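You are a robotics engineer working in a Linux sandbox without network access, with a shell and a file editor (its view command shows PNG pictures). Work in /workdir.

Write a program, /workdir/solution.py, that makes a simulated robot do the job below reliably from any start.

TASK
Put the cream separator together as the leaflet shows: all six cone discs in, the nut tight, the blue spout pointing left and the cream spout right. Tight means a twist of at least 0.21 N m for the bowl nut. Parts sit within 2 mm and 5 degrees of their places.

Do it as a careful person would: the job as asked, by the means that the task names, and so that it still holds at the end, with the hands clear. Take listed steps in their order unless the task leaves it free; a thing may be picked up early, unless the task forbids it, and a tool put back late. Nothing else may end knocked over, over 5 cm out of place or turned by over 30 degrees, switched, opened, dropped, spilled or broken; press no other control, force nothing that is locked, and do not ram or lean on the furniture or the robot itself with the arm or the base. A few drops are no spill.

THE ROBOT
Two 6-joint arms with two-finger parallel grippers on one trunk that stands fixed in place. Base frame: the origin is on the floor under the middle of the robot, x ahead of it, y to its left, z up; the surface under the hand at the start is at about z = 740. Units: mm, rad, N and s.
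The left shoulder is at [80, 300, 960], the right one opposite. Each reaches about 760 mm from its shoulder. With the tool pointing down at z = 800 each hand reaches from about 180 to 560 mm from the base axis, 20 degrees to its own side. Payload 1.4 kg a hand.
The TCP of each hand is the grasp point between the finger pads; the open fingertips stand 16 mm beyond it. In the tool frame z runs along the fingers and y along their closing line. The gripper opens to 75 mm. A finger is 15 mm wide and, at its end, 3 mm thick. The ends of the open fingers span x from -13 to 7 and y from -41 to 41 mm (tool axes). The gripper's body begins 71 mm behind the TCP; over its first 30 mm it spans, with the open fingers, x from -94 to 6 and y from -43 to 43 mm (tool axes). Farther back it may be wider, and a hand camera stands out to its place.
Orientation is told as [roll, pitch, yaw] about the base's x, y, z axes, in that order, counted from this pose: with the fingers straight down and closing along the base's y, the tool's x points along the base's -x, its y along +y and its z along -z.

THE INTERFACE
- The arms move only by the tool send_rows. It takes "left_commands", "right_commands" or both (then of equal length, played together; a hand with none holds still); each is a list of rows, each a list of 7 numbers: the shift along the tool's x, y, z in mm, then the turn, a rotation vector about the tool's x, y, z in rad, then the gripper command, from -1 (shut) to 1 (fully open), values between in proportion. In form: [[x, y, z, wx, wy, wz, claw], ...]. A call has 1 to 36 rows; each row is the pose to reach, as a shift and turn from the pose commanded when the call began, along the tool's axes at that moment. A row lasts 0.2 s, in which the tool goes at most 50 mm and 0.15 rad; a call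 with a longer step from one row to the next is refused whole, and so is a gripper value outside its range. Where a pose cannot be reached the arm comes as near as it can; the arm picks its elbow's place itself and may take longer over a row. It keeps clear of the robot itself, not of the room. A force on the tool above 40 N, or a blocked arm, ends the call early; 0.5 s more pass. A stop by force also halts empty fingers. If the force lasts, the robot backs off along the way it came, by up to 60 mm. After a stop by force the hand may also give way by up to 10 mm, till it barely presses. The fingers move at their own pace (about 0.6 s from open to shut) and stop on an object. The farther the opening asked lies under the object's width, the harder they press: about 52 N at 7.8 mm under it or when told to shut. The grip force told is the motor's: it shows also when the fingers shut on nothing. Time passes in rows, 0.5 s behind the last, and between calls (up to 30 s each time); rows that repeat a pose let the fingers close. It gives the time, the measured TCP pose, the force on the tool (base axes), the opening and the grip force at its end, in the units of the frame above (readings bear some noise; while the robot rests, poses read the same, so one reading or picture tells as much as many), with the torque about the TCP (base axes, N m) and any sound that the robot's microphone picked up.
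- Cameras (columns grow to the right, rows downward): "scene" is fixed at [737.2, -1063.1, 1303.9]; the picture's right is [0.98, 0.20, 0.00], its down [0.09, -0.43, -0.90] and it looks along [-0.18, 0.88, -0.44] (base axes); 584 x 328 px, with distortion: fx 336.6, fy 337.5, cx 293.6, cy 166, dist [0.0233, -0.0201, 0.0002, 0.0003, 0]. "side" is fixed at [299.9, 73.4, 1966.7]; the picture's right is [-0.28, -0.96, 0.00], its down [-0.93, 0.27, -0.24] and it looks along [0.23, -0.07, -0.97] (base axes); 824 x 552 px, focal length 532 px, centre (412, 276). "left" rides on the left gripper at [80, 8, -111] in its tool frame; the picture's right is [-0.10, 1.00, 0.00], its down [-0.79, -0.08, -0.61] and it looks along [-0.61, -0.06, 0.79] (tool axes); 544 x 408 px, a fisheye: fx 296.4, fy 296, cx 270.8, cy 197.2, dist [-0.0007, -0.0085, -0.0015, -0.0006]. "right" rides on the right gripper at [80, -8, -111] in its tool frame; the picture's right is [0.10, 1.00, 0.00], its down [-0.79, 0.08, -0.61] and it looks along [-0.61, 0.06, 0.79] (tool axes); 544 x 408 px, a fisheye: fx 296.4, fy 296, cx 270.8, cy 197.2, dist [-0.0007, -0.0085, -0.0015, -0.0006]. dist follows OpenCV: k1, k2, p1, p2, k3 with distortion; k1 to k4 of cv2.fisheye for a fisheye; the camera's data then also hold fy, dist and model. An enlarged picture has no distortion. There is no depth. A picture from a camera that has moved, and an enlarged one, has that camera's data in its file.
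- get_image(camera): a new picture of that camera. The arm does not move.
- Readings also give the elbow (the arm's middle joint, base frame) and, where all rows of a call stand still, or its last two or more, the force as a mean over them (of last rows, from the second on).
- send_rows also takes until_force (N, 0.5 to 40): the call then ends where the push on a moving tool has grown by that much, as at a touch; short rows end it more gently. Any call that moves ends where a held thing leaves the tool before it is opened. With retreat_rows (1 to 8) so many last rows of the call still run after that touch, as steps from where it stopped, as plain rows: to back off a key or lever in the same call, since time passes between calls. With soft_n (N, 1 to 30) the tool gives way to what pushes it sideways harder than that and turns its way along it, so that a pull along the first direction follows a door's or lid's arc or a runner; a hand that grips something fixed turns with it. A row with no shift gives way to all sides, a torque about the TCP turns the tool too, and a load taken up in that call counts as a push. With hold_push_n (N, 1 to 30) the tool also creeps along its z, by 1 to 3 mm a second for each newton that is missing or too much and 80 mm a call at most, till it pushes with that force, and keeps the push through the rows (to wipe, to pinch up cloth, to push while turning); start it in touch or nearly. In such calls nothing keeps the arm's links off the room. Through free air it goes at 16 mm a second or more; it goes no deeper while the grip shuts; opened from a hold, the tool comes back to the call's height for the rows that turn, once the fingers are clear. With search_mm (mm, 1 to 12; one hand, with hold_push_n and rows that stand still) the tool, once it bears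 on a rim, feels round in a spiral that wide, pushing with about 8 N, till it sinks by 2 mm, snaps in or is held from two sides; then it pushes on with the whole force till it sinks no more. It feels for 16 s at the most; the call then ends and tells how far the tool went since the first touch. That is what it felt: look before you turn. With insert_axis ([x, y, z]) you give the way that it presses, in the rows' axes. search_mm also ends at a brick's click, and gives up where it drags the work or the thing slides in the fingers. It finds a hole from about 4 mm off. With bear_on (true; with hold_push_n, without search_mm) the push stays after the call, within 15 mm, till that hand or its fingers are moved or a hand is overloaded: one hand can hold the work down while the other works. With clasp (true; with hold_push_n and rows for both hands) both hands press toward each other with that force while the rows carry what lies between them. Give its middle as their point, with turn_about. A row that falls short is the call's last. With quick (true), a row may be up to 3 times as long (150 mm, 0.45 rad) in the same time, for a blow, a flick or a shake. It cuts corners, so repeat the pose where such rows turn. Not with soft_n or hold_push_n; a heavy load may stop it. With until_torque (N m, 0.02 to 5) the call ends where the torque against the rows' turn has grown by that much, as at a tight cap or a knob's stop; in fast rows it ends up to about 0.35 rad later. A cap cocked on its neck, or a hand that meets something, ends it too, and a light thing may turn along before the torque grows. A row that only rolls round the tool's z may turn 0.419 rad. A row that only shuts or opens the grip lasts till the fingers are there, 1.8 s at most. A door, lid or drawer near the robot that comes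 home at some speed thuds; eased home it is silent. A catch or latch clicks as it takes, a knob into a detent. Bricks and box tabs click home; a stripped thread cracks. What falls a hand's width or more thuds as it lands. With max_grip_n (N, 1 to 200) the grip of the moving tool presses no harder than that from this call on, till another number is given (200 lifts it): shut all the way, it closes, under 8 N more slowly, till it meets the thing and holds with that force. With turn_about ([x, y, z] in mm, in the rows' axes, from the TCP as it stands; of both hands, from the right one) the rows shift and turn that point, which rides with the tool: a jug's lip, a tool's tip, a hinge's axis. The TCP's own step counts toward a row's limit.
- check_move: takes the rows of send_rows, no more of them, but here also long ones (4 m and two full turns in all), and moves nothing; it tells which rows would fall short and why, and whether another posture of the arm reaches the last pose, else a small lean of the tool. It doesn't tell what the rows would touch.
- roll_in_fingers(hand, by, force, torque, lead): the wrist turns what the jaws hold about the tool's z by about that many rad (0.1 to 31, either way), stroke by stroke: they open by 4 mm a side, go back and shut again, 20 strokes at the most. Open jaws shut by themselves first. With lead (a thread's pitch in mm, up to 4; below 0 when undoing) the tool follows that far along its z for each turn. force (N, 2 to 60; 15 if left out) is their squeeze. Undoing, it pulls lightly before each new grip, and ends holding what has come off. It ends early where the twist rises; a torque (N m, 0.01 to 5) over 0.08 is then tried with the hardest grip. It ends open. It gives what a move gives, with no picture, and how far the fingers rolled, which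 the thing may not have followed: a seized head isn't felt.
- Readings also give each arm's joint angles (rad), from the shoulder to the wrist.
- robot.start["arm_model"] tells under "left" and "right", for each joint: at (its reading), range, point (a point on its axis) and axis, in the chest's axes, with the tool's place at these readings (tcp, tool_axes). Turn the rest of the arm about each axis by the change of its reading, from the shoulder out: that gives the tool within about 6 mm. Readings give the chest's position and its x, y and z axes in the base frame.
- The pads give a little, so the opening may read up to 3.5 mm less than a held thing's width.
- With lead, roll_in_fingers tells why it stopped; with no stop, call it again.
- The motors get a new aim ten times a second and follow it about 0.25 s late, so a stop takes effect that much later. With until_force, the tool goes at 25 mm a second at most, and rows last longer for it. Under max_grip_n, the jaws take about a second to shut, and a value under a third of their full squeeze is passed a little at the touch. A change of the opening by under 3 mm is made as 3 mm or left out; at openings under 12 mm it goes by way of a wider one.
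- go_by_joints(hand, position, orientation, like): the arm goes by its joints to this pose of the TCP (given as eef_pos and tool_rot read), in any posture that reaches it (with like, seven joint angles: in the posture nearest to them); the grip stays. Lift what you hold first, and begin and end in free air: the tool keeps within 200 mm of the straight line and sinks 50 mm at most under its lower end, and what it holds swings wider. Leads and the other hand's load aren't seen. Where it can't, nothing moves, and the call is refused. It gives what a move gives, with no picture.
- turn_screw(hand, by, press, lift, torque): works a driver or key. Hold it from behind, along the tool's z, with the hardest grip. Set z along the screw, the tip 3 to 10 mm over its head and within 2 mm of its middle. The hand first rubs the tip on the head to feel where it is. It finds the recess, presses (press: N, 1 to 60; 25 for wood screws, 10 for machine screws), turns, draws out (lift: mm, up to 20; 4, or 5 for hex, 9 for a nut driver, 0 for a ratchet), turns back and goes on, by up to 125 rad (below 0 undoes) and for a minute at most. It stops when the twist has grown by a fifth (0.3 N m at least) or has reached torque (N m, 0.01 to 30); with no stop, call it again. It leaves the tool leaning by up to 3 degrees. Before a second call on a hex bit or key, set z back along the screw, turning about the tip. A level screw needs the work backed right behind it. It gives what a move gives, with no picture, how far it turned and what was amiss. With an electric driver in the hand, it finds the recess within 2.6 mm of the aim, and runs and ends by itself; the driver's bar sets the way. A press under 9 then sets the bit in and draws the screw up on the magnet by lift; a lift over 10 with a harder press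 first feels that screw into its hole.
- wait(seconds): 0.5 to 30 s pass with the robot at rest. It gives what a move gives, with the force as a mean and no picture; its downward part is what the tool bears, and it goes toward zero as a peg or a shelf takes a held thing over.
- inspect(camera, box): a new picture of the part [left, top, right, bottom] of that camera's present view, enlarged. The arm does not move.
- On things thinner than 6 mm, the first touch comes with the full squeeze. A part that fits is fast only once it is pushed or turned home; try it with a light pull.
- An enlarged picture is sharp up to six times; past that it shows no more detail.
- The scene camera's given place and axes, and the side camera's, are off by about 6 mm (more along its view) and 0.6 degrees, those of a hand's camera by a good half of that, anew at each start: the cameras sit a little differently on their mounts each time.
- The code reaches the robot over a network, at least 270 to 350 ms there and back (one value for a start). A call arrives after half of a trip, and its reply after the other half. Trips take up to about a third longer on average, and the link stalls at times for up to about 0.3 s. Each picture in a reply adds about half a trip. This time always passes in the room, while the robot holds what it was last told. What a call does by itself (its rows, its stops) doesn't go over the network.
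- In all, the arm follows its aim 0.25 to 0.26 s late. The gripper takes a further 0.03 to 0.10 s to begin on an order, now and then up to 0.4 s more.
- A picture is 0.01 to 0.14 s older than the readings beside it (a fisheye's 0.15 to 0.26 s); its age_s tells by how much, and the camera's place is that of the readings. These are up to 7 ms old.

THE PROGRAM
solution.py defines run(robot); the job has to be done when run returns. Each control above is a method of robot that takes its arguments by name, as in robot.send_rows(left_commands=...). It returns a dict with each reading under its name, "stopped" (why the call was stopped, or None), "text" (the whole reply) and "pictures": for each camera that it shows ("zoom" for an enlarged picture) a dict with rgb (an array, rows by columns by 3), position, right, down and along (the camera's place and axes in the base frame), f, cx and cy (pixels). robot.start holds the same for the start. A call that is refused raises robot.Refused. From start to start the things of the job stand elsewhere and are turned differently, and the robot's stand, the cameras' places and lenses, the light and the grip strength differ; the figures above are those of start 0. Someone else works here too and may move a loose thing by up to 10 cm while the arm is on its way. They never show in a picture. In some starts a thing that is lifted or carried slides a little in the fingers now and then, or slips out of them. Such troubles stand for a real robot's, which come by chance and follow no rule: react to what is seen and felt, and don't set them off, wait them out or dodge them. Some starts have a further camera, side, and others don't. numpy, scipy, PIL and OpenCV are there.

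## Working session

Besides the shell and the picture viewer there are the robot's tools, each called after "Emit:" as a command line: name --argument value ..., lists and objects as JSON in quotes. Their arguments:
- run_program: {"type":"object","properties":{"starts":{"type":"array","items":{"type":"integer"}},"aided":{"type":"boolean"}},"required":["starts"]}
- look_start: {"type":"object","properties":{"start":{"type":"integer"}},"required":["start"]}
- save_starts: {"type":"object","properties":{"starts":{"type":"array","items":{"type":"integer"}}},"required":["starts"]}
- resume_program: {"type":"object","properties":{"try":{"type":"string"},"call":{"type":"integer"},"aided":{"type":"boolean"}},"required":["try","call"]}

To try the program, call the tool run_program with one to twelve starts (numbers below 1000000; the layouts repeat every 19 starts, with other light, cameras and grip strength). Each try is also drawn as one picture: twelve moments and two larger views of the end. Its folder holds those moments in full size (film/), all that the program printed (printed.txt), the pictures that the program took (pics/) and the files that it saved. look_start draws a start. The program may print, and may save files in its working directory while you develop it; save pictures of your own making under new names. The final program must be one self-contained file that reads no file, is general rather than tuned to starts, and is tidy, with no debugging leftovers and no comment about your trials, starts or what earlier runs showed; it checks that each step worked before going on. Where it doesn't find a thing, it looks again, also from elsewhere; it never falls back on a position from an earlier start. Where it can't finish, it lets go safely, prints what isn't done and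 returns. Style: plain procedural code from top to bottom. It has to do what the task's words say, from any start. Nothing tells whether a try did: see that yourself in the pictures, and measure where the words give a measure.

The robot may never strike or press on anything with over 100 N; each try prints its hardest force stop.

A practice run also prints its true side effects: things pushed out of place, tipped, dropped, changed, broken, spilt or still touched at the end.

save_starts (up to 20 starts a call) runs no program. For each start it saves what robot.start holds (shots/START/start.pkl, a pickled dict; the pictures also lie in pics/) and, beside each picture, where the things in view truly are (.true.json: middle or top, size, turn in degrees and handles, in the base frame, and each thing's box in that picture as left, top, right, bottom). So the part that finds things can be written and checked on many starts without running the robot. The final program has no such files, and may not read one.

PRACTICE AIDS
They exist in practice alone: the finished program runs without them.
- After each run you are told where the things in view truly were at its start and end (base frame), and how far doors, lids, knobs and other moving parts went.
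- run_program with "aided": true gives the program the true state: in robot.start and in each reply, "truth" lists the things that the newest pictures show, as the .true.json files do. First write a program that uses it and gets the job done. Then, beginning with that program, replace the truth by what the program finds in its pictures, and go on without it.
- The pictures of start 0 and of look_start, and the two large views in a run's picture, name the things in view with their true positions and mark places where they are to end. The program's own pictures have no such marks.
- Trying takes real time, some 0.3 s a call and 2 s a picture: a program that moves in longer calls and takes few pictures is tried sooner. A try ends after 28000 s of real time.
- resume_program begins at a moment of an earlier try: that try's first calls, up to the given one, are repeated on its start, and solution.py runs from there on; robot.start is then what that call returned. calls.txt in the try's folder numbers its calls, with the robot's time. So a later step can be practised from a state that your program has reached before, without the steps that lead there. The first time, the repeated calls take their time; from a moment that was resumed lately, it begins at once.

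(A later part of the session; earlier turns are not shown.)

```bash
cd /workdir; cat src/11_handling.py src/12_job.py
```

```text
# ---------------------------------------------------------------- handling the parts

SEEN, THREAD = 0.42, 2.0
OTHER = {'left': 'right', 'right': 'left'}


def look(hand, *names, wide=False):
    """Takes one picture, and tells for each of the parts whether it shows near its believed place."""
    picture = take_picture(hand, None if wide else zoom_box(hand, names))
    return [observe(picture, name, SEEN) >= SEEN for name in names]


def parking(hand):
    """Out of the other hand's way, with the separator in the camera's view."""
    place = np.array([370, 400 * SIDE[hand], 1060])
    way = (part_pose('base')[:3, 3] if 'base' in world.parts else [620, 0, 0]) - place
    return pose(place, tool_axes(60 * DEG, np.arctan2(way[1], way[0]) + 30 * DEG * SIDE[hand]))


def park(hand):
    if np.linalg.norm(difference(parking(hand), tool_pose(hand)) * [1, 1, 1, 300, 300, 300]) > 50:
        travel(hand, parking(hand), 75)


def holds(hand, name):
    width = GRIP[kind_of(name)].width
    return max(width - 4, 0.4 * width) < world.arms[hand].opening < width + 4


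def foot_of(name):
    return part_pose(name)[2, 3] - part_pose('base')[2, 3]


def below(name):
    """The last part on the base that shows beneath this one."""
    earlier = [other for other in ORDER[1:ORDER.index(name)] if other not in ('nut', 'float')]
    return [other for other in earlier if other in world.parts and world.parts[other].on == 'base'][-1:]


def look_from_both(hand, name):
    """Both hands look at a part over the base; tells whether either saw it together with what it goes on."""
    lower = below(name)
    near = look(hand, name, *(['base'] if ORDER.index(name) < ORDER.index('cream spout') else []), *lower)
    far = look(OTHER[hand], 'base', *lower, name)
    return near[0] and any(near[1:]) or far[-1] and any(far[:-1])


def let_go(hand, name):
    """Eases off the part's weight and whatever the hand presses on, opens, and rises till the fingers are clear."""
    way = GRIP[kind_of(name)]
    believe(name, None, part_pose(name), spread_of(2, 4, 2, 2))
    ease_off(hand)
    set_grip(hand, way.opening)
    move(hand, drawn_in(hand, raised(tool_pose(hand), way.top - way.low + 25)), step=15)


def lose(hand, name):
    print(f'The {kind_of(name)} has left the fingers.')
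    del world.parts[name]
    set_grip(hand, GRIP[kind_of(name)].opening)


def reach_for(hand, name, grip, opening):
    """Brings the fingers to a grip on a part, by sight; False if the part isn't there or is beyond reach."""
    def tool(height):
        return raised(upright(part_pose(name)) @ grip, height)

    park(OTHER[hand])
    travel(hand, drawn_in(hand, tool(75)), opening)
    loosen(name, spread_of(3, 2, 0.5, 2))
    if not look(hand, name, wide=True)[0]:
        del world.parts[name]
        return False
    if reach_margin(hand, tool(0)) < -1:
        return False
    above = GRIP[kind_of(name)].top - carry_points(grip, FINGER_CORNER)[2] + 10
    move(hand, tool(above), step=25)
    look(hand, name)
    settle(hand, tool(above), 2, 2)
    move(hand, tool(0), step=10, free=opening > 0)
    settle(hand, tool(0), tries=3 if opening else 0)
    return True


def draw_near(name):
    """Slides a part that is too far for a proper grip toward the robot."""
    step = plan_drawing(name, 45)
    if step is None:
        return False
    hand, way = step.hand, GRIP[kind_of(name)]
    if reach_for(hand, name, step.grip, step.opening):
        if step.opening:
            set_grip(hand, 0, way.force)
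        start, T = tool_pose(hand), upright(part_pose(name))
        path = [start] * 5 + eased(start, shifted(start, step.way), 6)
        press = np.array([0, 0, 0.6 * WEIGHT[kind_of(name)] if step.opening else -1.5])
        follow(hand, path, np.minimum(1, np.arange(len(path)) / 4)[:, None] * press)
        ease_off(hand)
        set_grip(hand, step.opening)
        move(hand, drawn_in(hand, raised(tool_pose(hand), 30)), step=12)
        believe(name, None, shifted(T, 0.8 * step.way), spread_of(14, 0.5, 0.3, 12))
        travel(hand, view_of(hand, part_pose(name)[:3, 3] + [0, 0, 50]), 75)
        if not look(hand, name, wide=True)[0]:
            del world.parts[name]
    return True


def take(hand, name, grip):
    """Picks a part up, and finds how it sits in the fingers."""
    way, on_base = GRIP[kind_of(name)], world.parts[name].on == 'base'
    if not reach_for(hand, name, grip, way.opening):
        return False
    set_grip(hand, 0, way.force)
    if not holds(hand, name):
        let_go(hand, name)
        return False
    rise = max(10, WAY_DOWN[name].arrival - foot_of(name)) if on_base else 40
    believe(name, hand, inverse(tool_pose(hand)) @ part_pose(name), spread_of(1.5, 1.5, 3, 2))
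    move(hand, drawn_in(hand, raised(tool_pose(hand), rise)), step=12)
    if not holds(hand, name):
        lose(hand, name)
        return False
    if not look(hand, name)[0]:
        loosen(name, spread_of(4, 4, 8, 5))
        look(hand, name)
    return True


def carry(hand, name, goal):
    """Takes the held part to a pose of the tool; False if it slips out on the way."""
    for _ in range(3):
        arrived = travel(hand, goal)
        if not holds(hand, name):
            lose(hand, name)
            return False
        if arrived:
            break
    return True


def set_down(hand, name, spot):
    """Sets the held part on the bench, pointing as the spot does if the hand can turn so far."""
    kind, grip = kind_of(name), inverse(local_pose(name))
    spot = raised(spot, max(0, 1 - carry_points(grip, FINGER_CORNER)[2]))
    if name not in POINTING:
        tools = spot @ pose(axes=spin(2, TURNS)) @ grip
        spot = spot @ pose(axes=spin(2, TURNS[np.argmin(effort(hand, kind, tools, raised(tools, 30), spot, obstacles()))]))
    if carry(hand, name, drawn_in(hand, raised(spot @ grip, 35))):
        move(hand, raised(spot @ grip, -1), step=10, free=False)
        let_go(hand, name)
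        T = upright(part_pose(name))
        believe(name, None, raised(T, TABLE - T[2, 3]), spread_of(4, 0.5, 0.3, 2))


def over_base(hand, name, yaw, height):
    """The tool's pose that has the held part on the spindle's line, slanted no more than the reach demands."""
    kind, T = kind_of(name), on_axis(height, yaw)
    for slant in np.arange(0, GRIP[kind].slant + 7 * DEG, DEG):
        tool = slanted(kind, T, inverse(local_pose(name)), slant)
        if joints_for(hand, tool)[1] > 7:
            break
    return tool


def lower(hand, name, yaw, height):
    """Lowers the held part to a height; where it catches, it is pressed lightly and nudged to all sides."""
    for sideways, down in ((0, 0), (1.5, 1.5), (2.5, 2), (3.5, 3)):
        if sideways:
            forces = [(sideways * np.cos(2.83 * (k // 2)), sideways * np.sin(2.83 * (k // 2)), -down) for k in range(20)]
            follow(hand, [over_base(hand, name, yaw, foot_of(name))] * 22, np.array(forces + [(0, 0, -down)] * 2))
        move(hand, over_base(hand, name, yaw, height), step=9, free=False)
        if foot_of(name) < height + 6.5 or not holds(hand, name):
            return True
    return False


def line_up(hand, name, yaw, height, within=0.9):
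    """Brings the held part onto the spindle's line by sight."""
    for attempt in range(3):
        loosen(name, np.array(spread_of(1.5, 1.5, 2, 2)) * (1 + attempt))
        seen = look_from_both(hand, name)
        goal = over_base(hand, name, yaw, height)
        near = np.linalg.norm(difference(goal, tool_pose(hand))[:2]) < 4
        settle(hand, goal, within, 4)
        if near and seen:
            break


def set_on(hand, name):
    """Brings the held part over the spindle, lines it up, lowers it and lets go; False if it slips out on the way."""
    down, yaw = WAY_DOWN[name], POINTING.get(name)
    if yaw is None:
        grips = pose(axes=spin(2, TURNS)) @ inverse(local_pose(name))
        yaw = TURNS[np.argmin(base_effort(hand, name, grips, obstacles()))]
    if not carry(hand, name, over_base(hand, name, yaw, down.arrival)):
        return False
    for _ in range(3):
        line_up(hand, name, yaw, down.arrival)
        move(hand, over_base(hand, name, yaw, down.hover), step=12)
        if name != 'float':
            line_up(hand, name, yaw, down.hover, 0.7)
        if all(lower(hand, name, yaw, height) for height in down.gates):
            break
        move(hand, over_base(hand, name, yaw, down.arrival), step=12)
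    if not down.gates:
        move(hand, over_base(hand, name, yaw, down.seat + 3), step=6)
        if name != 'float':
            line_up(hand, name, yaw, down.seat + 2.5, 0.6)
        settle(hand, over_base(hand, name, yaw, down.seat + 2.5), 0.6)
        move(hand, over_base(hand, name, yaw, down.seat + 0.5), step=6, free=False)
    let_go(hand, name)
    return True


def check_seat(hand, name, T):
    """Looks where a part that was let go at T has come to rest on the base; it is forgotten if it isn't there."""
    seat, T = WAY_DOWN[name].seat, inverse(part_pose('base')) @ T
    fall, play = max(0, T[2, 3] - seat), 0.7 if kind_of(name) in ON_SPINDLE else 2
    for other in below(name) if play > 1 else []:
        loosen(other, spread_of(0.7, 0, 0, 0.5))
    believe(name, 'base', pose([0, 0, seat], spin(2, yaw_of(T))), spread_of(play, 1.5, 1.5, 3))
    if play > 1:
        travel(hand, view_of(hand, on_axis(seat + 20)[:3, 3]), 75)
    if not look_from_both(hand, name):
        believe(name, 'base', pose([0, 0, seat + fall / 2 + 5], spin(2, yaw_of(T))), spread_of(3, fall / 2 + 8, 5, 5))
        if not look_from_both(hand, name) or name in DISCS and foot_of(name) < seat - 2.5:
            del world.parts[name]
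            return
    if name != 'nut' and np.isfinite(miss(name)):
        pin(name, seat)


def miss(name):
    """How far a part is off its place, in shares of what is allowed; infinite if it doesn't sit on the base."""
    if name not in world.parts or world.parts[name].on != 'base':
        return np.inf
    T, seat = local_pose(name), WAY_DOWN[name].seat
    if abs(T[2, 3] - seat) > (5 if name == 'float' else 2.4) or lean_of(T) > (6 if name in DISCS else 3.5) * DEG:
        return np.inf
    aside = 0 if kind_of(name) in ON_SPINDLE else np.linalg.norm(T[:2, 3])
    return max(aside / 2, abs(wrap(yaw_of(T) - POINTING.get(name, yaw_of(T)))) / (5 * DEG))


def view_of(hand, point):
    """A pose from which the hand's camera looks down on a point, past the fingers."""
    way = point - shoulder(hand)
    heading = np.arctan2(way[1], way[0])
    axes = tool_axes(38 * DEG, heading)
    return drawn_in(hand, pose(point + spin(2, heading) @ [-220, 0, 140] - axes @ CAMERA_ON_HAND, axes))


def nut_tool(foot, heading):
    return on_axis(foot + 1.5, heading) @ grip_pose('nut', 75 * DEG)


def widest_swing(hand):
    """The headings, clockwise, through which a hand can best carry the nut round."""
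    headings = np.arange(140, -141, -5) * DEG
    tools = nut_tool(NUT_DOWN, headings)
    costs = effort(hand, 'nut', tools, raised(tools, 20), on_axis(NUT_DOWN), obstacles('nut'))
    for count in range(26, 7, -1):
        sums = np.convolve(np.minimum(costs, 1e3), np.ones(count), 'valid')
        first = np.argmin(sums)
        if costs[first:first + count].max() < 3:
            return headings[first:first + count]
    return headings[:0]


def tighten():
    """Screws the nut down stroke by stroke, till it stands on the hood and twice in a row stops the hand's turn."""
    swings = {hand: widest_swing(hand) for hand in SIDE}
    hand = max(SIDE, key=lambda hand: len(swings[hand]))
    arm, swing = world.arms[hand], swings[hand]
    if not len(swing):
        return False
    park(OTHER[hand])
    foot, stops = foot_of('nut'), 0
    travel(hand, nut_tool(foot + 20, swing[-1]), 50)
    look_from_both(hand, 'nut')
    move(hand, nut_tool(foot, swing[-1]), step=10)
    for stroke in range(45):
        heading = np.arctan2(*tool_pose(hand)[1::-1, 2])
        headings = np.linspace(heading, swing[0], 3 + int(abs(swing[0] - heading) / 0.13))
        follow(hand, nut_tool(foot, np.r_[headings[1:], swing[0]]), free=True)
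        if stroke == 0:
            look_from_both(hand, 'nut')
        settle(hand, nut_tool(foot, swing[0]))
        set_grip(hand, 0, 30)
        gripped, push = holds(hand, 'nut'), np.tile([0, 0, -1.5 if stroke < 3 else -0.3], (len(swing), 1))
        free = gripped and follow(hand, nut_tool(foot, swing[1:]), push, until_torque=0.3)
        turned = swing[0] - np.arctan2(*tool_pose(hand)[1::-1, 2])
        ease_off(hand)
        set_grip(hand, 50)
        foot = max(NUT_DOWN, foot - THREAD * turned / (2 * np.pi))
        believe('nut', 'base', pose([0, 0, foot]), spread_of(0.3, 1.5, 0.5))
        if not free or stroke % 4 == 3:
            look_from_both(hand, 'nut')
            foot = foot_of('nut')
        stops = stops + 1 if gripped and not free and foot < NUT_DOWN + 1.5 else 0
        if stops == 2:
            break
    move(hand, raised(tool_pose(hand), 25), step=12)
    return stops == 2


# ---------------------------------------------------------------- the job

# Where a hand goes to look over the bench: x, y toward its own side, z, tilt and heading toward its own side.
FIRST_VIEWS = [(350, 330, 1030, 12, 15), (340, 230, 1030, 18, -35), (360, 300, 1020, 36, -12)]
OTHER_VIEWS = [(430, 380, 1050, 25, 25), (440, 180, 1080, 30, -30), (300, 150, 1000, 8, -40)]


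def survey(views):
    pictures = []
    for hand in SIDE:
        park(OTHER[hand])
        for x, y, z, tilt, heading in views:
            travel(hand, pose([x, y * SIDE[hand], z], tool_axes(tilt * DEG, heading * DEG * SIDE[hand])), 75)
            pictures.append(mask_hand(take_picture(hand)))
    return pictures


def first_look():
    """Finds how the cameras sit, the base and the parts."""
    pictures = []
    for hand, arm in world.arms.items():
        pictures.append(dict(world.robot.start['pictures'][hand], hand=hand, stance=stance(), opening=arm.opening))
        observe_fingers(pictures[-1])
        anchor(hand)
    for hand in SIDE:
        for x, y, z, tilt, heading in FIRST_VIEWS:
            move(hand, pose([x, y * SIDE[hand], z], tool_axes(tilt * DEG, heading * DEG * SIDE[hand])))
            pictures.append(take_picture(hand))
        observe_fingers(pictures[-3])
        move(hand, parking(hand))
    pictures = [mask_hand(picture) for picture in pictures]
    if not find_base(pictures):
        return False
    find_missing(pictures)
    note_fixtures()
    discs = sorted((world.parts[name] for name in DISCS if name in world.parts), key=lambda part: part.T[0, 3])
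    for name, part in zip(DISCS, discs):
        world.parts[name], world.slots[name] = part, part.slot
    return True


def find_again(name):
    """Looks over the bench anew, where any part may have been moved, and at last for this part on the base."""
    for views in (FIRST_VIEWS, OTHER_VIEWS):
        pictures = survey(views)
        known = {other: part_pose(other) for other, part in world.parts.items() if part.on is None and other != 'base'}
        for other in known:
            loosen(other, spread_of(2, 0, 0, 2))
            borne_out(pictures, other)
        find_missing(pictures)
        for other in known.keys() - world.parts.keys():
            believe(other, None, known[other], spread_of(3, 0.5, 0.3, 2))
        if name in world.parts:
            return True
    park('left')
    travel('right', view_of('right', seated(name)[:3, 3]))
    check_seat('right', name, seated(name))
    return name in world.parts


def make_ready(name):
    """Finds a part, and shifts it on the bench till a hand can take it straight to the base; gives that step."""
    for _ in range(12):
        if name not in world.parts and not find_again(name) or miss(name) < 0.6:
            return None
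        step = plan(name)
        if step is None:
            if world.parts[name].on == 'base' or not draw_near(name):
                return None
        elif step.spot is None:
            return step
        elif take(step.hand, name, step.grip):
            set_down(step.hand, name, step.spot)
    return None


def fit(name):
    """Gets one part into its place, and sets it anew if it is near the limits of what is allowed."""
    for attempt in range(7):
        step = make_ready(name)
        if step and take(step.hand, name, step.grip) and set_on(step.hand, name):
            check_seat(step.hand, name, part_pose(name))
        if not step or miss(name) < 0.7 + 0.1 * attempt:
            break
    return np.isfinite(miss(name)) and (name != 'nut' or tighten())


def run(robot):
    start_belief(robot)
    left_to_do = list(ORDER)
    if first_look():
        while left_to_do and fit(left_to_do[0]):
            if left_to_do.pop(0) == 'nut':
                for name in ('chamber', 'float', 'can'):
                    make_ready(name)
        for hand in SIDE:
            park(hand)
    print('Not done: ' + ', '.join(left_to_do) if left_to_do else 'The separator is put together.')
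```

```bash
cd /workdir; cat src/03_pictures.py src/06_seeing.py src/07_finding.py
```

```text
# ---------------------------------------------------------------- pictures and edges

BINS = 12


def project(picture, points):
    """Pixels of points given in the camera's frame."""
    x, y, z = np.moveaxis(points, -1, 0)
    if picture.get('model') == 'fisheye':
        r = np.hypot(x, y) + 1e-9
        angle = np.arctan2(r, z)
        scale = angle * np.polyval([*picture['dist'][::-1], 1], angle ** 2) / r
    else:
        scale = 1 / np.maximum(z, 1)
        if picture.get('dist') is not None:
            scale = scale * np.polyval([*picture['dist'][1::-1], 1], np.minimum((x * x + y * y) * scale ** 2, 2))
    return np.stack([picture['f'] * x * scale + picture['cx'],
                     picture.get('fy', picture['f']) * y * scale + picture['cy']], -1)


def camera_pose(picture):
    u, _, vt = np.linalg.svd(np.array([picture['right'], picture['down'], picture['along']], float).T)
    return pose(picture['position'], u @ vt)


def sample(image, pixels):
    pixels = pixels.astype(np.float32)
    return cv2.remap(image, pixels[..., 0], pixels[..., 1], cv2.INTER_LINEAR, borderMode=cv2.BORDER_REPLICATE)


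def find_edges(picture):
    """Adds a softened picture and maps of its thin edges, one for each direction."""
    soft = cv2.GaussianBlur(np.sqrt(picture['rgb'].astype(np.float32) + 4), (0, 0), 0.9)
    gx, gy = cv2.Sobel(soft, -1, 1, 0) / 8, cv2.Sobel(soft, -1, 0, 1) / 8
    xx, xy, yy = [cv2.GaussianBlur(a.sum(2), (0, 0), 0.8) for a in (gx * gx, gx * gy, gy * gy)]
    size, angle = np.sqrt(np.hypot(xx - yy, 2 * xy)), 0.5 * np.arctan2(2 * xy, xx - yy)
    noise = float(np.percentile(np.sqrt(xx + yy), 35))
    grid = np.stack(np.meshgrid(np.arange(size.shape[1]), np.arange(size.shape[0])), -1).astype(np.float32)
    across = np.stack([np.cos(angle), np.sin(angle)], -1)
    near = {k: sample(size, grid + k * across) for k in (-3, -1, 1, 3)}
    sharp = size - 0.7 * np.minimum(near[3], near[-3])
    edge = (size >= np.maximum(near[1], near[-1])) * sharp ** 2 / (sharp ** 2 + (2 * noise + 0.03) ** 2)
    edge = edge / np.abs(across).max(2) * picture['free']
    off = [np.abs((angle * BINS / np.pi - k + BINS / 2) % BINS - BINS / 2) for k in range(BINS)]
    picture.update(soft=soft, noise=noise, levels={},
                   thin=[(edge * np.clip(1.5 - d, 0, 1)).astype(np.float32) for d in off])


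def edge_level(picture, blur):
    """The edge maps spread by `blur` pixels, less their local mean so that clutter scores nothing."""
    if blur not in picture['levels']:
        shrink, maps = max(1, blur // 2), []
        for edge in picture['thin']:
            edge = edge[:edge.shape[0] // shrink * shrink, :edge.shape[1] // shrink * shrink]
            edge = cv2.resize(edge, None, fx=1 / shrink, fy=1 / shrink, interpolation=cv2.INTER_AREA)
            edge = np.minimum(cv2.GaussianBlur(edge, (0, 0), blur / shrink) * blur * 2.5, 1)
            window = (8 * blur // shrink) | 1
            maps.append(np.pad(edge - 0.7 * cv2.blur(edge, (window, window)), 1))
        picture['levels'][blur] = shrink, np.array(maps)
    return picture['levels'][blur]


def edge_score(picture, blur, pixels, normals, weights):
    """How well outlines (one to each row of pixels) lie on the picture's edges, from 0 to about 0.7."""
    shrink, maps = edge_level(picture, blur)
    _, rows, columns = maps.shape
    direction = np.round(np.arctan2(normals[:, 1], normals[:, 0]) * BINS / np.pi).astype(np.int32) % BINS
    x = np.clip((pixels[..., 0] + 0.5) / shrink + 1, 0, columns - 1).astype(np.int32)
    y = np.clip((pixels[..., 1] + 0.5) / shrink + 1, 0, rows - 1).astype(np.int32)
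    return maps.ravel()[(direction * rows + y) * columns + x] @ (weights / weights.sum()).astype(np.float32)


def drawn(picture, T, edges):
    """Edges of a body whose pose in the camera is T: pixels, normals, weights, and how the pixels move with T."""
    points = carry_points(T, edges[0])
    pixels = project(picture, points)
    rows, columns = picture['free'].shape
    at = np.clip(np.round(pixels).astype(int), 0, [columns - 1, rows - 1])
    keep = picture['free'][at[:, 1], at[:, 0]] & (points[:, 2] > 5)
    points, pixels = points[keep], pixels[keep]
    slope = np.stack([project(picture, points + 0.05 * e) - pixels for e in np.eye(3)], -1) / 0.05
    along = np.einsum('nij,nj->ni', slope, edges[1][keep] @ T[:3, :3].T)
    normals = np.c_[along[:, 1], -along[:, 0]] / (np.linalg.norm(along, axis=1, keepdims=True) + 1e-9)
    moves = np.concatenate([slope, np.cross((points - T[:3, 3])[:, None], slope)], -1)
    return pixels, normals, edges[2][keep], moves


def best_few(guesses, scores, count, scale, gap):
    order = np.argsort(-scores)[:600]
    guesses, scores = guesses[order], scores[order]
    alive, kept = np.ones(len(order), bool), []
    while alive.any() and len(kept) < count:
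        kept.append(np.argmax(alive))
        alive &= np.linalg.norm((guesses - guesses[kept[-1]]) * scale, axis=1) > gap
    return guesses[kept], scores[kept]


def search(picture, pixels, normals, weights, moves):
    """The best few changes, in standard deviations, that lay the outline on the picture's edges; coarse to fine."""
    across = np.einsum('ni,nik->nk', normals, moves)
    values, modes = np.linalg.eigh((across * weights[:, None]).T @ across / weights.sum())
    reach = np.sqrt(np.maximum(values[-6:], 1e-9))
    modes = modes[:, -6:]
    flat = (moves @ modes).reshape(-1, len(reach)).T.astype(np.float32)
    pixels = pixels.astype(np.float32)

    def score(guesses, blur):
        placed = pixels + (guesses.astype(np.float32) @ flat).reshape(len(guesses), -1, 2)
        return edge_score(picture, blur, placed, normals, weights) - 0.004 * (guesses ** 2).sum(1)

    blur = 1
    while blur < 32 and np.prod(np.maximum(1, 5 * reach / blur)) > 6000:
        blur *= 2
    counts = np.maximum(1, np.round(5.2 * reach / blur)).astype(int)
    guesses = np.stack(np.meshgrid(*[(np.arange(n) - (n - 1) / 2) * 5.4 / n for n in counts]), -1)
    guesses = guesses.reshape(-1, len(reach))
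    guesses = guesses[(guesses ** 2).sum(1) < 12]
    scores, count, dice = score(guesses, blur), 24, np.random.default_rng(0)
    while blur:
        guesses = best_few(guesses, scores, count, reach, 1.5 * blur)[0]
        finer = max(1, blur // 2)
        scores = score(guesses, finer)
        for spread in (0.6, 0.4, 0.25):
            tries = dice.normal(size=(len(guesses), 50, len(reach))) * spread * np.minimum(blur / reach, 1.3)
            tries += guesses[:, None]
            results = score(tries.reshape(-1, len(reach)), finer).reshape(len(guesses), -1)
            better = results.max(1) > scores
            guesses[better] = tries[np.arange(len(guesses)), results.argmax(1)][better]
            scores = np.maximum(scores, results.max(1))
        blur, count = blur // 2, max(8, count * 2 // 3)
    return best_few(guesses, scores, 3, reach, 2)[0] @ modes.T


def edge_offsets(picture, pixels, normals, half):
    """How far along each normal the nearest clear edge lies, and how clear it is."""
    steps = np.arange(-half - 1, half + 2)
    line = pixels[:, None] + steps[:, None] * normals[:, None]
    sideways = np.c_[-normals[:, 1], normals[:, 0]][:, None]
    strip = sum(sample(picture['soft'], line + k * sideways) for k in (-2, -1, 0, 1, 2)) / 5
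    contrast = np.linalg.norm(strip[:, 2:] - strip[:, :-2], axis=2)
    a, b, c = contrast[:, :-2], contrast[:, 1:-1], contrast[:, 2:]
    merit = ((b >= a) & (b > c)) * b / (b + 0.3) * np.exp(-0.5 * (steps[2:-2] / (0.6 * half)) ** 2)
    at = np.arange(len(merit)), merit.argmax(1)
    a, b, c = a[at], b[at], c[at]
    offsets = steps[2:-2][at[1]] + np.clip(0.5 * (a - c) / np.minimum(a - 2 * b + c, -1e-6), -0.5, 0.5)
    return offsets, (merit[at] > 0) * b * b / (b * b + (3 * picture['noise'] + 0.08) ** 2)


# ---------------------------------------------------------------- seeing

def take_picture(hand, box=None):
    """A picture from the hand, taken again if the arm had not yet come to rest."""
    arm = world.arms[hand]
    if arm.moved:
        arm.plays, arm.moved = arm.plays[-1:] + arm.plays[:-1], False
        reset_slot(arm.plays[0], spread_of(1.2, 1, 0.17, 0.17))
    for _ in range(3):
        if box is None:
            picture = world.robot.get_image(camera=hand)['pictures'][hand]
        else:
            picture = world.robot.inspect(camera=hand, box=[int(v) for v in box])['pictures']['zoom']
        if np.linalg.norm((arm.read @ arm.mount)[:3, 3] - arm.bias - picture['position']) < 1:
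            break
        note(world.robot.wait(seconds=0.5))
    return dict(picture, hand=hand, stance=stance(), opening=arm.opening)


def mask_hand(picture, fingers=True):
    """Marks the pixels that the hand's own body, and its fingers, leave free."""
    rows, columns = picture['rgb'].shape[:2]
    free = np.zeros((rows, columns), np.uint8)
    free[2:-2, 2:-2] = 1
    shapes = [np.array([(9, -130, -60), (9, 130, -60), (60, 130, -100), (60, -130, -100)], float)]
    if fingers:
        finger = np.vstack([FINGER_OUTER[::-1], FINGER_INNER, [(-58, 0, -62), (7, 0, -66)]])
        shapes += [(finger + [0, picture['opening'] / 2, 0]) * [1, sign, 1] for sign in (1, -1)]
    for corners in shapes:
        line = np.vstack([np.linspace(a, b, 12) for a, b in zip(corners, np.roll(corners, -1, 0))])
        pixels = project(picture, carry_points(inverse(lens_pose(picture['hand'])), line))
        cv2.fillPoly(free, [np.round(np.clip(pixels, -20000, 20000)).astype(np.int32)], 0)
    if picture.get('model') == 'fisheye':
        y, x = np.mgrid[:rows, :columns]
        free[np.hypot(x - picture['cx'], y - picture['cy']) > 1.04 * picture['f']] = 0
    margin = 2 * int(2.5 + picture['f'] / 200) + 1
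    picture['free'] = cv2.erode(free, np.ones((margin, margin), np.uint8)) > 0
    find_edges(picture)
    return picture


def refine(picture, T, expected, prior, edges):
    """Slides a pose onto the nearest edges: the pose, the information in them, and the share of them that fit."""
    stiffness = np.linalg.inv(prior)
    for half in (5, 4, 3, 3):
        pixels, normals, weights, moves = drawn(picture, T, edges)
        if len(pixels) < 12:
            return T, np.zeros((6, 6)), 0.0
        offsets, clear = edge_offsets(picture, pixels, normals, half)
        across, step = np.einsum('ni,nik->nk', normals, moves), np.zeros(6)
        for _ in range(4):
            trust = weights * clear / (1 + ((offsets - across @ step) / (half / 5)) ** 2)
            trust *= min(1, 40 / weights.sum()) / 0.35 ** 2
            information = (across * trust[:, None]).T @ across
            step = np.linalg.solve(information + stiffness,
                                   across.T @ (trust * offsets) - stiffness @ difference(T, expected))
        T = nudged(T, step)
    fitting = np.minimum(1, 1.5 * clear) * np.exp(-0.5 * ((offsets - across @ step) / 0.9) ** 2)
    return T, information, fitting @ weights / (weights.sum() + 3)


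def match(picture, expected, prior, edges_at):
    """The pose near the expected one (both in the camera's frame) that fits the picture best."""
    root = np.linalg.cholesky(prior)
    pixels, normals, weights, moves = drawn(picture, expected, edges_at(expected, 7))
    if len(pixels) < 10:
        return expected, np.zeros((6, 6)), 0.0
    results = []
    for change in search(picture, pixels, normals, weights, moves @ root):
        T = nudged(expected, root @ change)
        results.append(refine(picture, T, expected, prior, edges_at(T, 3.5)))
    return max(results, key=lambda r: r[2] - 0.004 * np.sum(np.linalg.solve(root, difference(r[0], expected)) ** 2))


def blockers_of(name, picture):
    """The solids of other parts that may stand between the camera and this one."""
    eye = eye_pose(picture)[:3, 3]
    sight = carry_points(part_pose(name, picture['stance']), [0, 0, HEIGHT[world.parts[name].kind] / 2]) - eye
    found = []
    for other, part in world.parts.items():
        T = part_pose(other, picture['stance'])
        offset = T[:3, 3] - eye
        along = np.clip(offset @ sight / (sight @ sight), 0, 1)
        size = RADIUS[world.parts[name].kind] + RADIUS[part.kind] + HEIGHT[part.kind] + 75 * part.kind.endswith('spout')
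        if other != name and np.linalg.norm(offset - along * sight) < size + 20:
            found += solids(part.kind, T)
    return found


def observe(picture, name, need=0.5):
    """The share of a part's outline that shows near its believed place; if that is enough, learns from it."""
    if 'free' not in picture:
        mask_hand(picture)
    hand, then, kind = picture['hand'], picture['stance'], world.parts[name].kind
    expected, shared, prior = linearise(lambda: inverse(eye_pose(picture)) @ part_pose(name, then),
                                        slots_of(name, then) | slots_of(hand, then) | {world.arms[hand].lens})
    sight = np.r_[expected[:3, 3], 0, 0, 0]
    prior = prior + np.diag(np.square([0.1] * 3 + [0.25 * DEG] * 3)) + np.outer(sight, sight) * 0.007 ** 2
    back = inverse(eye_pose(picture))
    blockers = [(shape, back @ T) for shape, T in blockers_of(name, picture)]

    def edges_at(T, pixels):
        return part_edges(kind, T, np.zeros(3), pixels * np.linalg.norm(T[:3, 3]) / picture['f'], blockers)

    T, information, fit = match(picture, expected, prior, edges_at)
    if fit >= need:
        learn(shared, prior, difference(T, expected), information)
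    return fit


def observe_fingers(picture):
    """Finds the fingers in a picture, which tells how the camera sits on the hand."""
    hand, picture = picture['hand'], mask_hand(dict(picture), fingers=False)
    expected, shared, prior = linearise(lambda: inverse(lens_pose(hand)), [world.arms[hand].lens])
    prior = prior + np.diag(np.square([0.15] * 3 + [0.1 * DEG] * 3))
    edges = finger_edges(picture['opening'])
    T, information, fit = match(picture, expected, prior, lambda *_: edges)
    if fit >= 0.45:
        learn(shared, prior, difference(T, expected), information)


def zoom_box(hand, names, margin=12):
    """The square of the hand camera's view that holds these parts; None if they need the whole view."""
    picture = world.robot.start['pictures'][hand]
    back = inverse(tool_pose(hand) @ lens_pose(hand))
    pixels = [project(picture, carry_points(T, circle(r, z, 12)))
              for name in names for shape, T in solids(kind_of(name), back @ part_pose(name))
              for r, z, weight in SECTION[shape] if weight and (shape != 'base' or z > 100)]
    pixels = np.clip(np.vstack(pixels), 0, [544, 300])
    low, high = pixels.min(0), pixels.max(0)
    half = max((high - low).max() / 2 + margin, 55)
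    middle = np.clip((low + high) / 2, half, [544 - half, 408 - half])
    return np.r_[middle - half, middle + half] if half < 175 else None


# ---------------------------------------------------------------- finding the parts

GRID_STEP, TILE = 5.0, 20
GRID = np.stack(np.meshgrid(np.arange(300, 900, GRID_STEP), np.arange(-800, 700, GRID_STEP), indexing='ij'), -1)
BOARD_TOP, PEG_REST = TABLE + 8, TABLE + 20
ON_BOARD = ['necked disc', 'ring', *DISCS]
BY_SIZE = ['can', 'cream spout', 'milk spout', 'chamber', 'hood', 'float', *ON_BOARD, 'nut']

# Brightness, redness and blueness against the bench's wood, as logarithms.
STEEL, BRASS = (-0.18, -0.09, 0.09), (-0.43, 0.13, -0.54)
COLOUR = {'ring': (-0.7, 0.04, -0.04), 'necked disc': BRASS, 'nut': BRASS, 'milk spout': (-0.42, -0.31, 0.41),
          'cream spout': (0.21, -0.08, -0.02), 'float': (-0.03, 0.36, -0.67)}


def pixels_of(picture, points):
    """Whole pixels of points in the camera's frame; those outside the view land on its masked border."""
    pixels = project(picture, points) * (points[..., 2:] > 5) + 0.5
    return np.clip(pixels, 0, np.array(picture['free'].shape[::-1]) - 1).astype(np.int32)


def ground_point(picture, pixel, height):
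    """Where the line of sight through a pixel of a wide picture meets a level plane."""
    off = (np.array(pixel) - [picture['cx'], picture['cy']]) / picture['f']
    angle, eye = np.linalg.norm(off) + 1e-9, eye_pose(picture)
    sight = eye[:3, :3] @ np.r_[off * np.sin(angle) / angle, np.cos(angle)]
    return eye[:3, 3] + sight * (height - eye[2, 3]) / min(sight[2], -1e-3)


def unclaimed(picture):
    """The pixels that neither the hand nor a known part covers."""
    free, back = np.ones(picture['free'].shape, np.uint8), inverse(eye_pose(picture))
    for name, part in world.parts.items():
        for shape, T in solids(part.kind, back @ part_pose(name, picture['stance'])):
            rings = [carry_points(T, circle(r, z, 16)) for r, z, _ in SECTION[shape]]
            if min(ring[:, 2].min() for ring in rings) > 5:
                for pair in zip(rings, rings[1:]):
                    outline = np.clip(project(picture, np.vstack(pair)), -5000, 5000).round().astype(np.int32)
                    cv2.fillConvexPoly(free, cv2.convexHull(outline), 0)
    return picture['free'] & (cv2.erode(free, np.ones((7, 7), np.uint8)) > 0)


def outline_scores(picture, free, T, edges, offsets):
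    """For a body at T, shifted by each of the offsets: how well its edges show, and the share of them in view."""
    back = inverse(eye_pose(picture))
    points, directions = carry_points(back @ T, edges[0]), edges[1] @ (back @ T)[:3, :3].T
    along = project(picture, points + 0.05 * directions) - project(picture, points)
    direction = np.round(np.arctan2(-along[:, 0], along[:, 1]) * BINS / np.pi).astype(np.int32) % BINS
    x, y = np.moveaxis(pixels_of(picture, (points + (offsets @ back[:3, :3].T)[:, None]).astype(np.float32)), -1, 0)
    nearness = min(1, 450 / np.linalg.norm(carry_points(back, T[:3, 3]))) ** 2
    shown, weights = free[y, x], nearness * edges[2] / (edges[2].sum() + 2)
    return np.array([(edge_level(picture, 2)[1][direction, y + 1, x + 1] * shown) @ weights, shown @ weights])


def scan(pictures, kind, rest):
    """How well the outline of a part in its resting pose shows in the pictures, for each place on the bench."""
    total = np.zeros((2, *GRID.shape[:2]))
    offsets = np.pad((GRID[:TILE, :TILE] - GRID[:TILE, :TILE].mean((0, 1))).reshape(-1, 2), ((0, 0), (0, 1)))
    for picture in pictures:
        eye, free, found = eye_pose(picture), unclaimed(picture), np.zeros_like(total)
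        for i, j in np.ndindex(len(GRID) // TILE, GRID.shape[1] // TILE):
            rows, columns = slice(i * TILE, (i + 1) * TILE), slice(j * TILE, (j + 1) * TILE)
            T = shifted(rest, [*GRID[rows, columns].mean((0, 1)), 0])
            middle = carry_points(inverse(eye), T[:3, 3])
            distance = np.linalg.norm(middle)
            if middle[2] > 0.4 * distance and distance < 850:
                edges = turned_edges(kind, carry_points(inverse(T), eye[:3, 3]), 7 * distance / picture['f'])
                found[:, rows, columns] = outline_scores(picture, free, T, edges, offsets).reshape(2, TILE, TILE)
        total += found + [cv2.dilate(layer, np.ones((3, 3))) for layer in found]
    return total[0] / (total[1] + 0.8)


def colour_of(picture, name):
    """A part's colour against the bench's wood; None if it is hidden."""
    back = inverse(eye_pose(picture))
    T, section = back @ part_pose(name, picture['stance']), SECTION[kind_of(name)]
    points = np.vstack([circle(r, z, 16) for r, z, _ in (section + np.roll(section, -1, 0)) / 2])
    points = points + 0.004 * (inverse(T)[:3, 3] - points)
    points = carry_points(T, points[~hidden(points, inverse(T)[:3, 3], section)])
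    for shape, place in blockers_of(name, picture):
        local = inverse(back @ place)
        points = points[~hidden(carry_points(local, points), local[:3, 3], SECTION[shape])]
    bench = carry_points(back, np.insert(GRID[20:90:4, 40:260:4].reshape(-1, 2), 2, TABLE, 1))
    colours = []
    for x, y in (pixels_of(picture, points).T, pixels_of(picture, bench).T):
        if picture['free'][y, x].sum() < 10:
            return None
        colours.append(np.log(np.median(picture['rgb'][y, x][picture['free'][y, x]], 0) + 3))
    red, green, blue = colours[0] - colours[1]
    return np.array([green, red - green, blue - green])


def has_its_colour(pictures, name):
    colours = [c for c in (colour_of(picture, name) for picture in pictures) if c is not None]
    return bool(colours) and (np.abs(np.median(colours, 0) - COLOUR.get(name, STEEL)) < [0.55, 0.2, 0.3]).all()


def tube_yaw(pictures, name):
    """The way a spout's tube points, judged by its outline in the pictures."""
    yaws, scores = np.arange(0, 360, 2) * DEG, []
    eyes = [eye_pose(picture)[:3, 3] for picture in pictures]
    for T in part_pose(name) @ pose(axes=spin(2, yaws)):
        sums = np.zeros(2)
        for picture, eye in zip(pictures, eyes):
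            points, directions, weights = turned_edges('tube', carry_points(inverse(T @ TUBE), eye), 6)
            weights *= ~hidden(carry_points(TUBE, points), carry_points(inverse(T), eye), SECTION[name])
            sums += outline_scores(picture, picture['free'], T @ TUBE, (points, directions, weights), np.zeros((1, 3)))[:, 0]
        scores.append(sums[0] / (sums[1] + 0.5))
    return yaws[np.argmax(scores)]


def apart(kind, places, name=None):
    """Whether a part of this kind at these places would stand apart from the other known parts."""
    return np.all([np.linalg.norm(places - part_pose(other)[:2, 3], axis=-1) > RADIUS[kind] + RADIUS[part.kind] - 25
                   for other, part in world.parts.items() if other != name], 0)


def borne_out(pictures, name):
    """Whether a part shows clearly at its believed place; if not, it is forgotten and nothing is learnt."""
    kept = world.mean.copy(), world.cov.copy()
    place = part_pose(name)[:3, 3]
    nearest = sorted(pictures, key=lambda picture: np.linalg.norm(eye_pose(picture)[:3, 3] - place))
    fits = sorted(observe(picture, name) for picture in nearest)
    if fits[-1] > 0.56 and fits[-2] > 0.45 and apart(kind_of(name), part_pose(name)[:2, 3], name):
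        return True
    world.mean, world.cov = kept
    del world.parts[name]
    return False


def find_base(pictures):
    """Looks for the separator's red base."""
    patches = []
    for picture in pictures:
        red, green, blue = np.moveaxis(cv2.blur(picture['rgb'], (3, 3)) + 3.0, -1, 0)
        mask = picture['free'] & (red > 1.9 * green) & (blue > 0.62 * green)
        _, _, sizes, middles = cv2.connectedComponentsWithStats(mask.astype(np.uint8))
        for size, middle in zip(sizes[1:, 4], middles[1:]):
            place = ground_point(picture, middle, TABLE + 45)
            if size > 250 and 350 < place[0] < 900 and abs(place[1]) < 500:
                patches.append((size, *place[:2]))
    places = np.array(sorted(patches, reverse=True)).reshape(-1, 3)[:, 1:]
    for place in [np.median(places[:5], 0), *places[:4]] if len(places) else []:
        believe('base', None, pose([*place, TABLE]), spread_of(30, 0.5, 0.2))
        if borne_out(pictures, 'base'):
            return True
    return False


def find_parts(pictures, names):
    """Looks all over the bench for these parts, which are of one kind."""
    kind, names = kind_of(names[0]), list(names)
    for height in (PEG_REST, TABLE, BOARD_TOP) if names[0] in ON_BOARD else (TABLE, BOARD_TOP):
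        scores = scan(pictures, kind, pose([0, 0, height])) * apart(kind, GRID)
        for _ in range(len(names) + 5):
            best = np.unravel_index(np.argmax(scores), scores.shape)
            if scores[best] < 0.08:
                break
            scores[np.linalg.norm(GRID - GRID[best], axis=2) < 0.5 * RADIUS[kind] + 10] = 0
            name, T = names[0], pose([*GRID[best], height])
            believe(name, None, T, spread_of(4, 0.5, 0.3))
            if not has_its_colour(pictures, name):
                del world.parts[name]
                continue
            if kind.endswith('spout'):
                believe(name, None, T @ pose(axes=spin(2, tube_yaw(pictures, name))), spread_of(4, 0.5, 0.3, 3))
            if borne_out(pictures, name):
                names.pop(0)
                if not names:
                    return


def find_missing(pictures):
    for kind in dict.fromkeys(map(kind_of, BY_SIZE)):
        names = [name for name in BY_SIZE if kind_of(name) == kind and name not in world.parts]
        if names:
            find_parts(pictures, names)
```

```bash
cd /workdir; cat dev/mk.sh dev/full.py dev/sub.py; wc dev/dbg.py; ls dev runs | tr '\n' ' '
```

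```text
#!/bin/bash
cd /workdir
cat src/[0-9]*.py dev/dbg.py "$@" > solution.py
# ---- tracing of the whole job
DBG.save=True
def _pl(r,name):
    if r is not None:
        G=upright(part_pose(name))@r.grip; say('PLAN',name,r.hand,'tilt %.0f head %.0f cost %.1f'%(np.arccos(-G[2,2])/DEG,np.arctan2(G[1,2],G[0,2])/DEG,r.cost),'spot',None if r.spot is None else short(r.spot),'slack %.0f'%joints_for(r.hand,G)[1])
    else: say('PLAN',name,'NONE')
watched('plan',_pl)
watched('set_grip',lambda r,h,o,f=200: o==0 and tell(h,'gripped'))
watched('lower',lambda r,h,n,y,z: tell(h,'lowered %s to %.0f is %.1f off %s lean %.1f'%(r,z,foot_of(n),part_pose(n)[:2,3]-on_axis(foot_of(n))[:2,3],lean_of(part_pose(n))/DEG)))
_follow=follow
def follow(hand,path,forces=None,opening=None,free=False,**o):
    r=_follow(hand,path,forces,opening,free,**o)
    if r: DBG.log.append(dict(world.arms[hand].log,hand=hand,n=len(path),call=DBG.calls,forces=forces is not None))
    if forces is not None: tell(hand,('stroke' if o else 'wiggled')+' %s'%r)
    return r
def _si(r,h,n,T):
    say('SITS',n,'%.2f'%miss(n),*((local_pose(n)[:3,3],'lean %.1f yaw %.1f'%(lean_of(local_pose(n))/DEG,yaw_of(local_pose(n))/DEG)) if n in world.parts else ()))
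    if DBG.truth: say('TRUTH',' | '.join('%s %s z%.0f t%s%s'%(k,T[:2,3],T[2,3],t['tilt'],' y%s'%t['yaw'] if 'spout' in k or k=='nut' else '') for k,T,t in true_things(DBG.truth) if np.linalg.norm(T[:2,3]-part_pose('base')[:2,3])<25 and (k==kind_of(n) or k in('hood','nut','necked disc') or ORDER.index(n)>10>1 and k not in('disc','ring'))),'axis',on_axis(WAY_DOWN[n].seat)[:3,3])
    if ORDER.index(n)>10: say('STACK',*[local_pose(o)[:2,3] for o in ORDER[10:] if o in world.parts and world.parts[o].on=='base'])
watched('check_seat',_si)
def _held(tag,n):
    T=inverse(part_pose('base'))@part_pose(n); say(tag,n,T[:3,3],'axis',T[:2,2]/DEG,*(['yaw %.1f'%(yaw_of(T)/DEG)] if n in POINTING else []))
watched('line_up',lambda r,h,n,*a:_held('lined',n))
_let_go=let_go
def let_go(h,n): _held('LETGO',n); _let_go(h,n)
watched('plan_drawing',lambda r,n,d:say('DRAW',n,short(r),*(() if r is None else ('tilt %.0f'%(np.arccos(-r.grip[2,2])/DEG),'from',part_pose(n)[:3,3]))))
def _ti(r):
    if DBG.truth: say('TRUTH',[t for t in DBG.truth if 'nut' in t['name']])
watched('tighten',_ti)
def _ro(r,h,g,o):
    poses=np.array([T for a,b in zip([tool_pose(h)]+r,r) for T in between(a,b,15,0.1)]); n=held_by(h); balls=np.vstack(hand_balls(h,o)+((part_balls(kind_of(n),local_pose(n)),) if n else ()))
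    g=gap(poses,balls,obstacles()); m=reach_margin(h,poses).min()
    if g.min()<10 or m<0: say('route',h[0],[tuple(T[:3,3].round().astype(int).tolist()) for T in r],'gap %.0f (ends %.0f %.0f) reach %.1f'%(g.min(),g[0],g[-1],m))
watched('route',_ro)
for n in ('take','set_on','set_down','tighten','find_again','draw_near','make_ready'): traced(n)
traced('first_look',quiet=True,after=lambda r:say('missing',[n for n in ORDER if n not in world.parts]))
traced('find_missing',quiet=True)
traced('fit',before=lambda n:(checkpoint(n+' clock %.0f'%DBG.clock)))
_run=run
def run(robot):
    t0=time.strftime('%H:%M'); _run(Counted(robot)); say('END clock',DBG.clock); pickle.dump(DBG.log,open('moves.pkl','wb')); print('calls',DBG.calls,'clock',DBG.clock,'wall',t0,time.strftime('%H:%M'))
def sub(path,*pairs):
    path='/workdir/'+path; s=open(path).read()
    for a,b in pairs:
        if isinstance(a,tuple): i=s.index(a[0]); a=s[i:s.index(a[1],i+1)] if a[1] else s[i:]
        assert s.count(a)==1,(path,s.count(a),a)
        s=s.replace(a,b)
    open(path,'w').write(s)
  88  325 5028 dev/dbg.py
dev: armfit.py armreg.py armreg2.py base.py bias.py calib.py canfit.py col.py core.py dbg.py det1.py det2.py det3.py det4.py e1.py e2.py e3.py fing.py fr.py full.py kin.py lag.py lag2.py lay.py match.py meas1.py meas2.py meas3.py mk.sh mv.py mv2.py mv3.py off1.py off2.py off3.py over.txt plan1.py plan2.py s1.py s2.py sagfit.py shape.py show.py sub.py t1.py t2.py t3.py top.py tube.py wall.py watch.py x0.py x1.py x2.py x3.py x4.py x5.py x6.py x7.py x8.py x9.py y1.py y2.py  runs: 002_start0 004_start17 007_start0 008_start0 009_start0 010_start0 010_start4 010_start9 011_start0 012_start0 013_start0 013_start3 014_start5 015_start5 016_start5 017_start5 018_start5 019_start5 020_start5 021_start5 022_start5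 023_start5 024_start5 025_start19 025_start20 025_start21 025_start22 025_start23 025_start24 025_start25 025_start26 025_start27 025_start28 025_start29 025_start30 026_start31 026_start32 026_start33 026_start34 026_start35 026_start36 026_start37 027_start34 028_start0 028_start6 029_start0 029_start21 029_start26 029_start32 029_start33 029_start34 029_start35 029_start36 029_start37 029_start6 030_start38 030_start39 030_start41 030_start42 030_start43 030_start46 030_start48 030_start50 031_start41 032_start41 
```

```bash
cd /workdir; cat dev/dbg.py | head -90; grep -H "left the fingers" runs/*/printed.txt | cut -c1-90 | sort | uniq -c
```

```text
# ---- development aids (never part of the final program)
import pickle, time, functools
NAME={'sealing ring':'ring','cone disc':'disc','bowl hood':'hood','bowl nut':'nut','float chamber':'chamber','milk can':'can'}
DBG=SimpleNamespace(n=0,save=True,quiet=False,moves=False,log=[],calls=0,last=None,lines=[],depth=0,echo=False,clock=0,truth=False)
np.set_printoptions(suppress=True,precision=1,linewidth=170)
def say(*a):
    line=' '.join(str(x) for x in a); DBG.lines.append('[%d] '%DBG.calls+'  '*DBG.depth+line)
    if DBG.echo: print(DBG.lines[-1])
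    else: open('trace.txt','a').write(DBG.lines[-1]+'\n')
def true_things(tr):
    out=[]
    for t in tr:
        k=NAME.get(t['name'],t['name'])
        if k not in SECTION: continue
        y=t['yaw']*DEG; c=np.array(t['centre'][:2])
        if k.endswith('spout'): c=c-37*np.array([np.cos(y),np.sin(y)])
        out.append([k,pose([*c,t['foot_top_z'][0]],spin(2,y)),t])
    return out
_match=match
def match(picture,expected,prior,edges_at):
    r=_match(picture,expected,prior,edges_at); DBG.match=(r[0],expected,edges_at); return r
_observe=observe
def observe(picture,name,need=0.5):
    fit=_observe(picture,name,need); T,E,edges_at=DBG.match
    if DBG.quiet: return fit
    DBG.n+=1; W=eye_pose(picture)@T
    say('see#%d'%DBG.n,picture['hand'][0],'z' if picture.get('model') is None else 'w',name,'fit %.2f'%fit,'OK' if fit>=need else 'NO','at',W[:3,3],'axis',W[:2,2]/DEG,*(['yaw %.1f'%(yaw_of(W)/DEG)] if 'spout' in name else []),'inno',difference(T,E)[:3])
    if DBG.save:
        im=(255*(picture['rgb']/255.)**0.7).astype(np.uint8)
        for u in drawn(picture,T,edges_at(T,5))[0]: cv2.circle(im,(int(u[0]*8),int(u[1]*8)),6,(0,255,0) if fit>=need else (255,0,0),-1,cv2.LINE_AA,3)
        im=np.ascontiguousarray(im[::-1,::-1]); cv2.putText(im,'%d %s %.2f'%(DBG.n,name,fit),(4,16),0,0.55,(255,255,0),1)
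        cv2.imwrite('see_%03d.jpg'%DBG.n,im[...,::-1],[1,80])
    return fit
def tell(hand,what=''):
    a=world.arms[hand]; T=tool_pose(hand)
    say(what,hand[0],'tcp',T[:3,3],'open %.1f'%a.opening,'F',a.force,'M',np.round(a.torque*100))
def truth_now(*kinds):
    r=world.robot.get_image(camera='side' if 'side' in world.robot.start['pictures'] else 'scene')
    for k,T,t in true_things(r.get('truth',[])):
        if k in kinds: say('TRUE',k,T[:3,3],'top',t['foot_top_z'][1],'tilt',t['tilt'],'yaw',t['yaw'])
def snap(tag,cam='scene',X=None,half=25):
    p=world.robot.start['pictures'][cam]; c=project(p,carry_points(inverse(camera_pose(p)),np.array(X,float)))
    im=world.robot.inspect(camera=cam,box=[int(c[0]-half),int(c[1]-half),int(c[0]+half),int(c[1]+half)])['pictures']['zoom']['rgb']
    cv2.imwrite('snap_%s.jpg'%tag,(255*(im/255.)**0.7).astype(np.uint8)[...,::-1])
def checkpoint(tag):
    d={k:v for k,v in vars(world).items() if k!='robot'}; d['_start']=world.robot.start; d['_calls']=DBG.calls
    d['_start']={k:v for k,v in d['_start'].items() if k!='pictures'}|{'pictures':{c:{k:v for k,v in p.items() if k!='rgb'} for c,p in d['_start']['pictures'].items()}}
    pickle.dump(d,open('world_%03d.pkl'%DBG.calls,'wb')); say('CHECKPOINT',tag)
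class Counted:
    def __init__(s,robot,start=None): s.r=robot; s.start=start or robot.start; s.Refused=robot.Refused
    def __getattr__(s,k):
        f=getattr(s.r,k)
        def g(**kw):
            DBG.calls+=1; r=f(**kw); DBG.last=r; DBG.clock=r.get('clock',DBG.clock)
            if r.get('truth'): DBG.truth=r['truth']
            if r.get('stopped'): say('STOPPED',r['stopped'])
            if r.get('sound'): say('SOUND',r['sound'])
            if k=='wait': say('wait')
            return r
        return g
def restore(robot,path):
    d=pickle.load(open(path,'rb')); DBG.calls=d.pop('_calls'); st=d.pop('_start'); vars(world).update(d); world.robot=Counted(robot,st)
    if 'left_eef_pos' in robot.start: note(robot.start)
def short(x):
    if isinstance(x,SimpleNamespace): return '{'+' '.join('%s=%s'%(k,'%.0f'%(v/DEG) if k in('tilt','heading','slant') else short(v)) for k,v in vars(x).items())+'}'
    if isinstance(x,np.ndarray): return '<%s y%.0f>'%(x[:3,3].round(),yaw_of(x)/DEG) if x.shape==(4,4) else str(x) if x.size<8 else '..'
    if isinstance(x,(float,np.floating)): return '%.1f'%x
    if isinstance(x,(list,tuple)): return '('+','.join(short(v) for v in x[:4])+')'
    if isinstance(x,dict): return '..'
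    return getattr(x,'__name__',None) or str(x)
def traced(name,quiet=False,after=None,before=None):
    if name not in globals(): return
    f=globals()[name]
    def g(*a,**k):
        if before: before(*a,**k)
        say('>',name,*map(short,a)); DBG.depth+=1; q=DBG.quiet; DBG.quiet=q or quiet
        try: r=f(*a,**k)
        finally: DBG.depth-=1; DBG.quiet=q
        if r is not None: say('<',name,short(r))
        if after: after(r,*a,**k)
        return r
    globals()[name]=g
def watched(name,after):
    if name not in globals(): return
    f=globals()[name]
    def g(*a,**k):
        r=f(*a,**k); after(r,*a,**k); return r
    globals()[name]=g
      1 runs/028_start0/printed.txt:The cream spout has left the fingers.
      1 runs/028_start0/printed.txt:The milk spout has left the fingers.
      1 runs/029_start21/printed.txt:The can has left the fingers.
      2 runs/029_start33/printed.txt:The disc has left the fingers.
      1 runs/029_start37/printed.txt:The milk spout has left the fingers.
      1 runs/030_start39/printed.txt:The disc has left the fingers.
      1 runs/030_start42/printed.txt:The can has left the fingers.
      1 runs/030_start42/printed.txt:The nut has left the fingers.
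```

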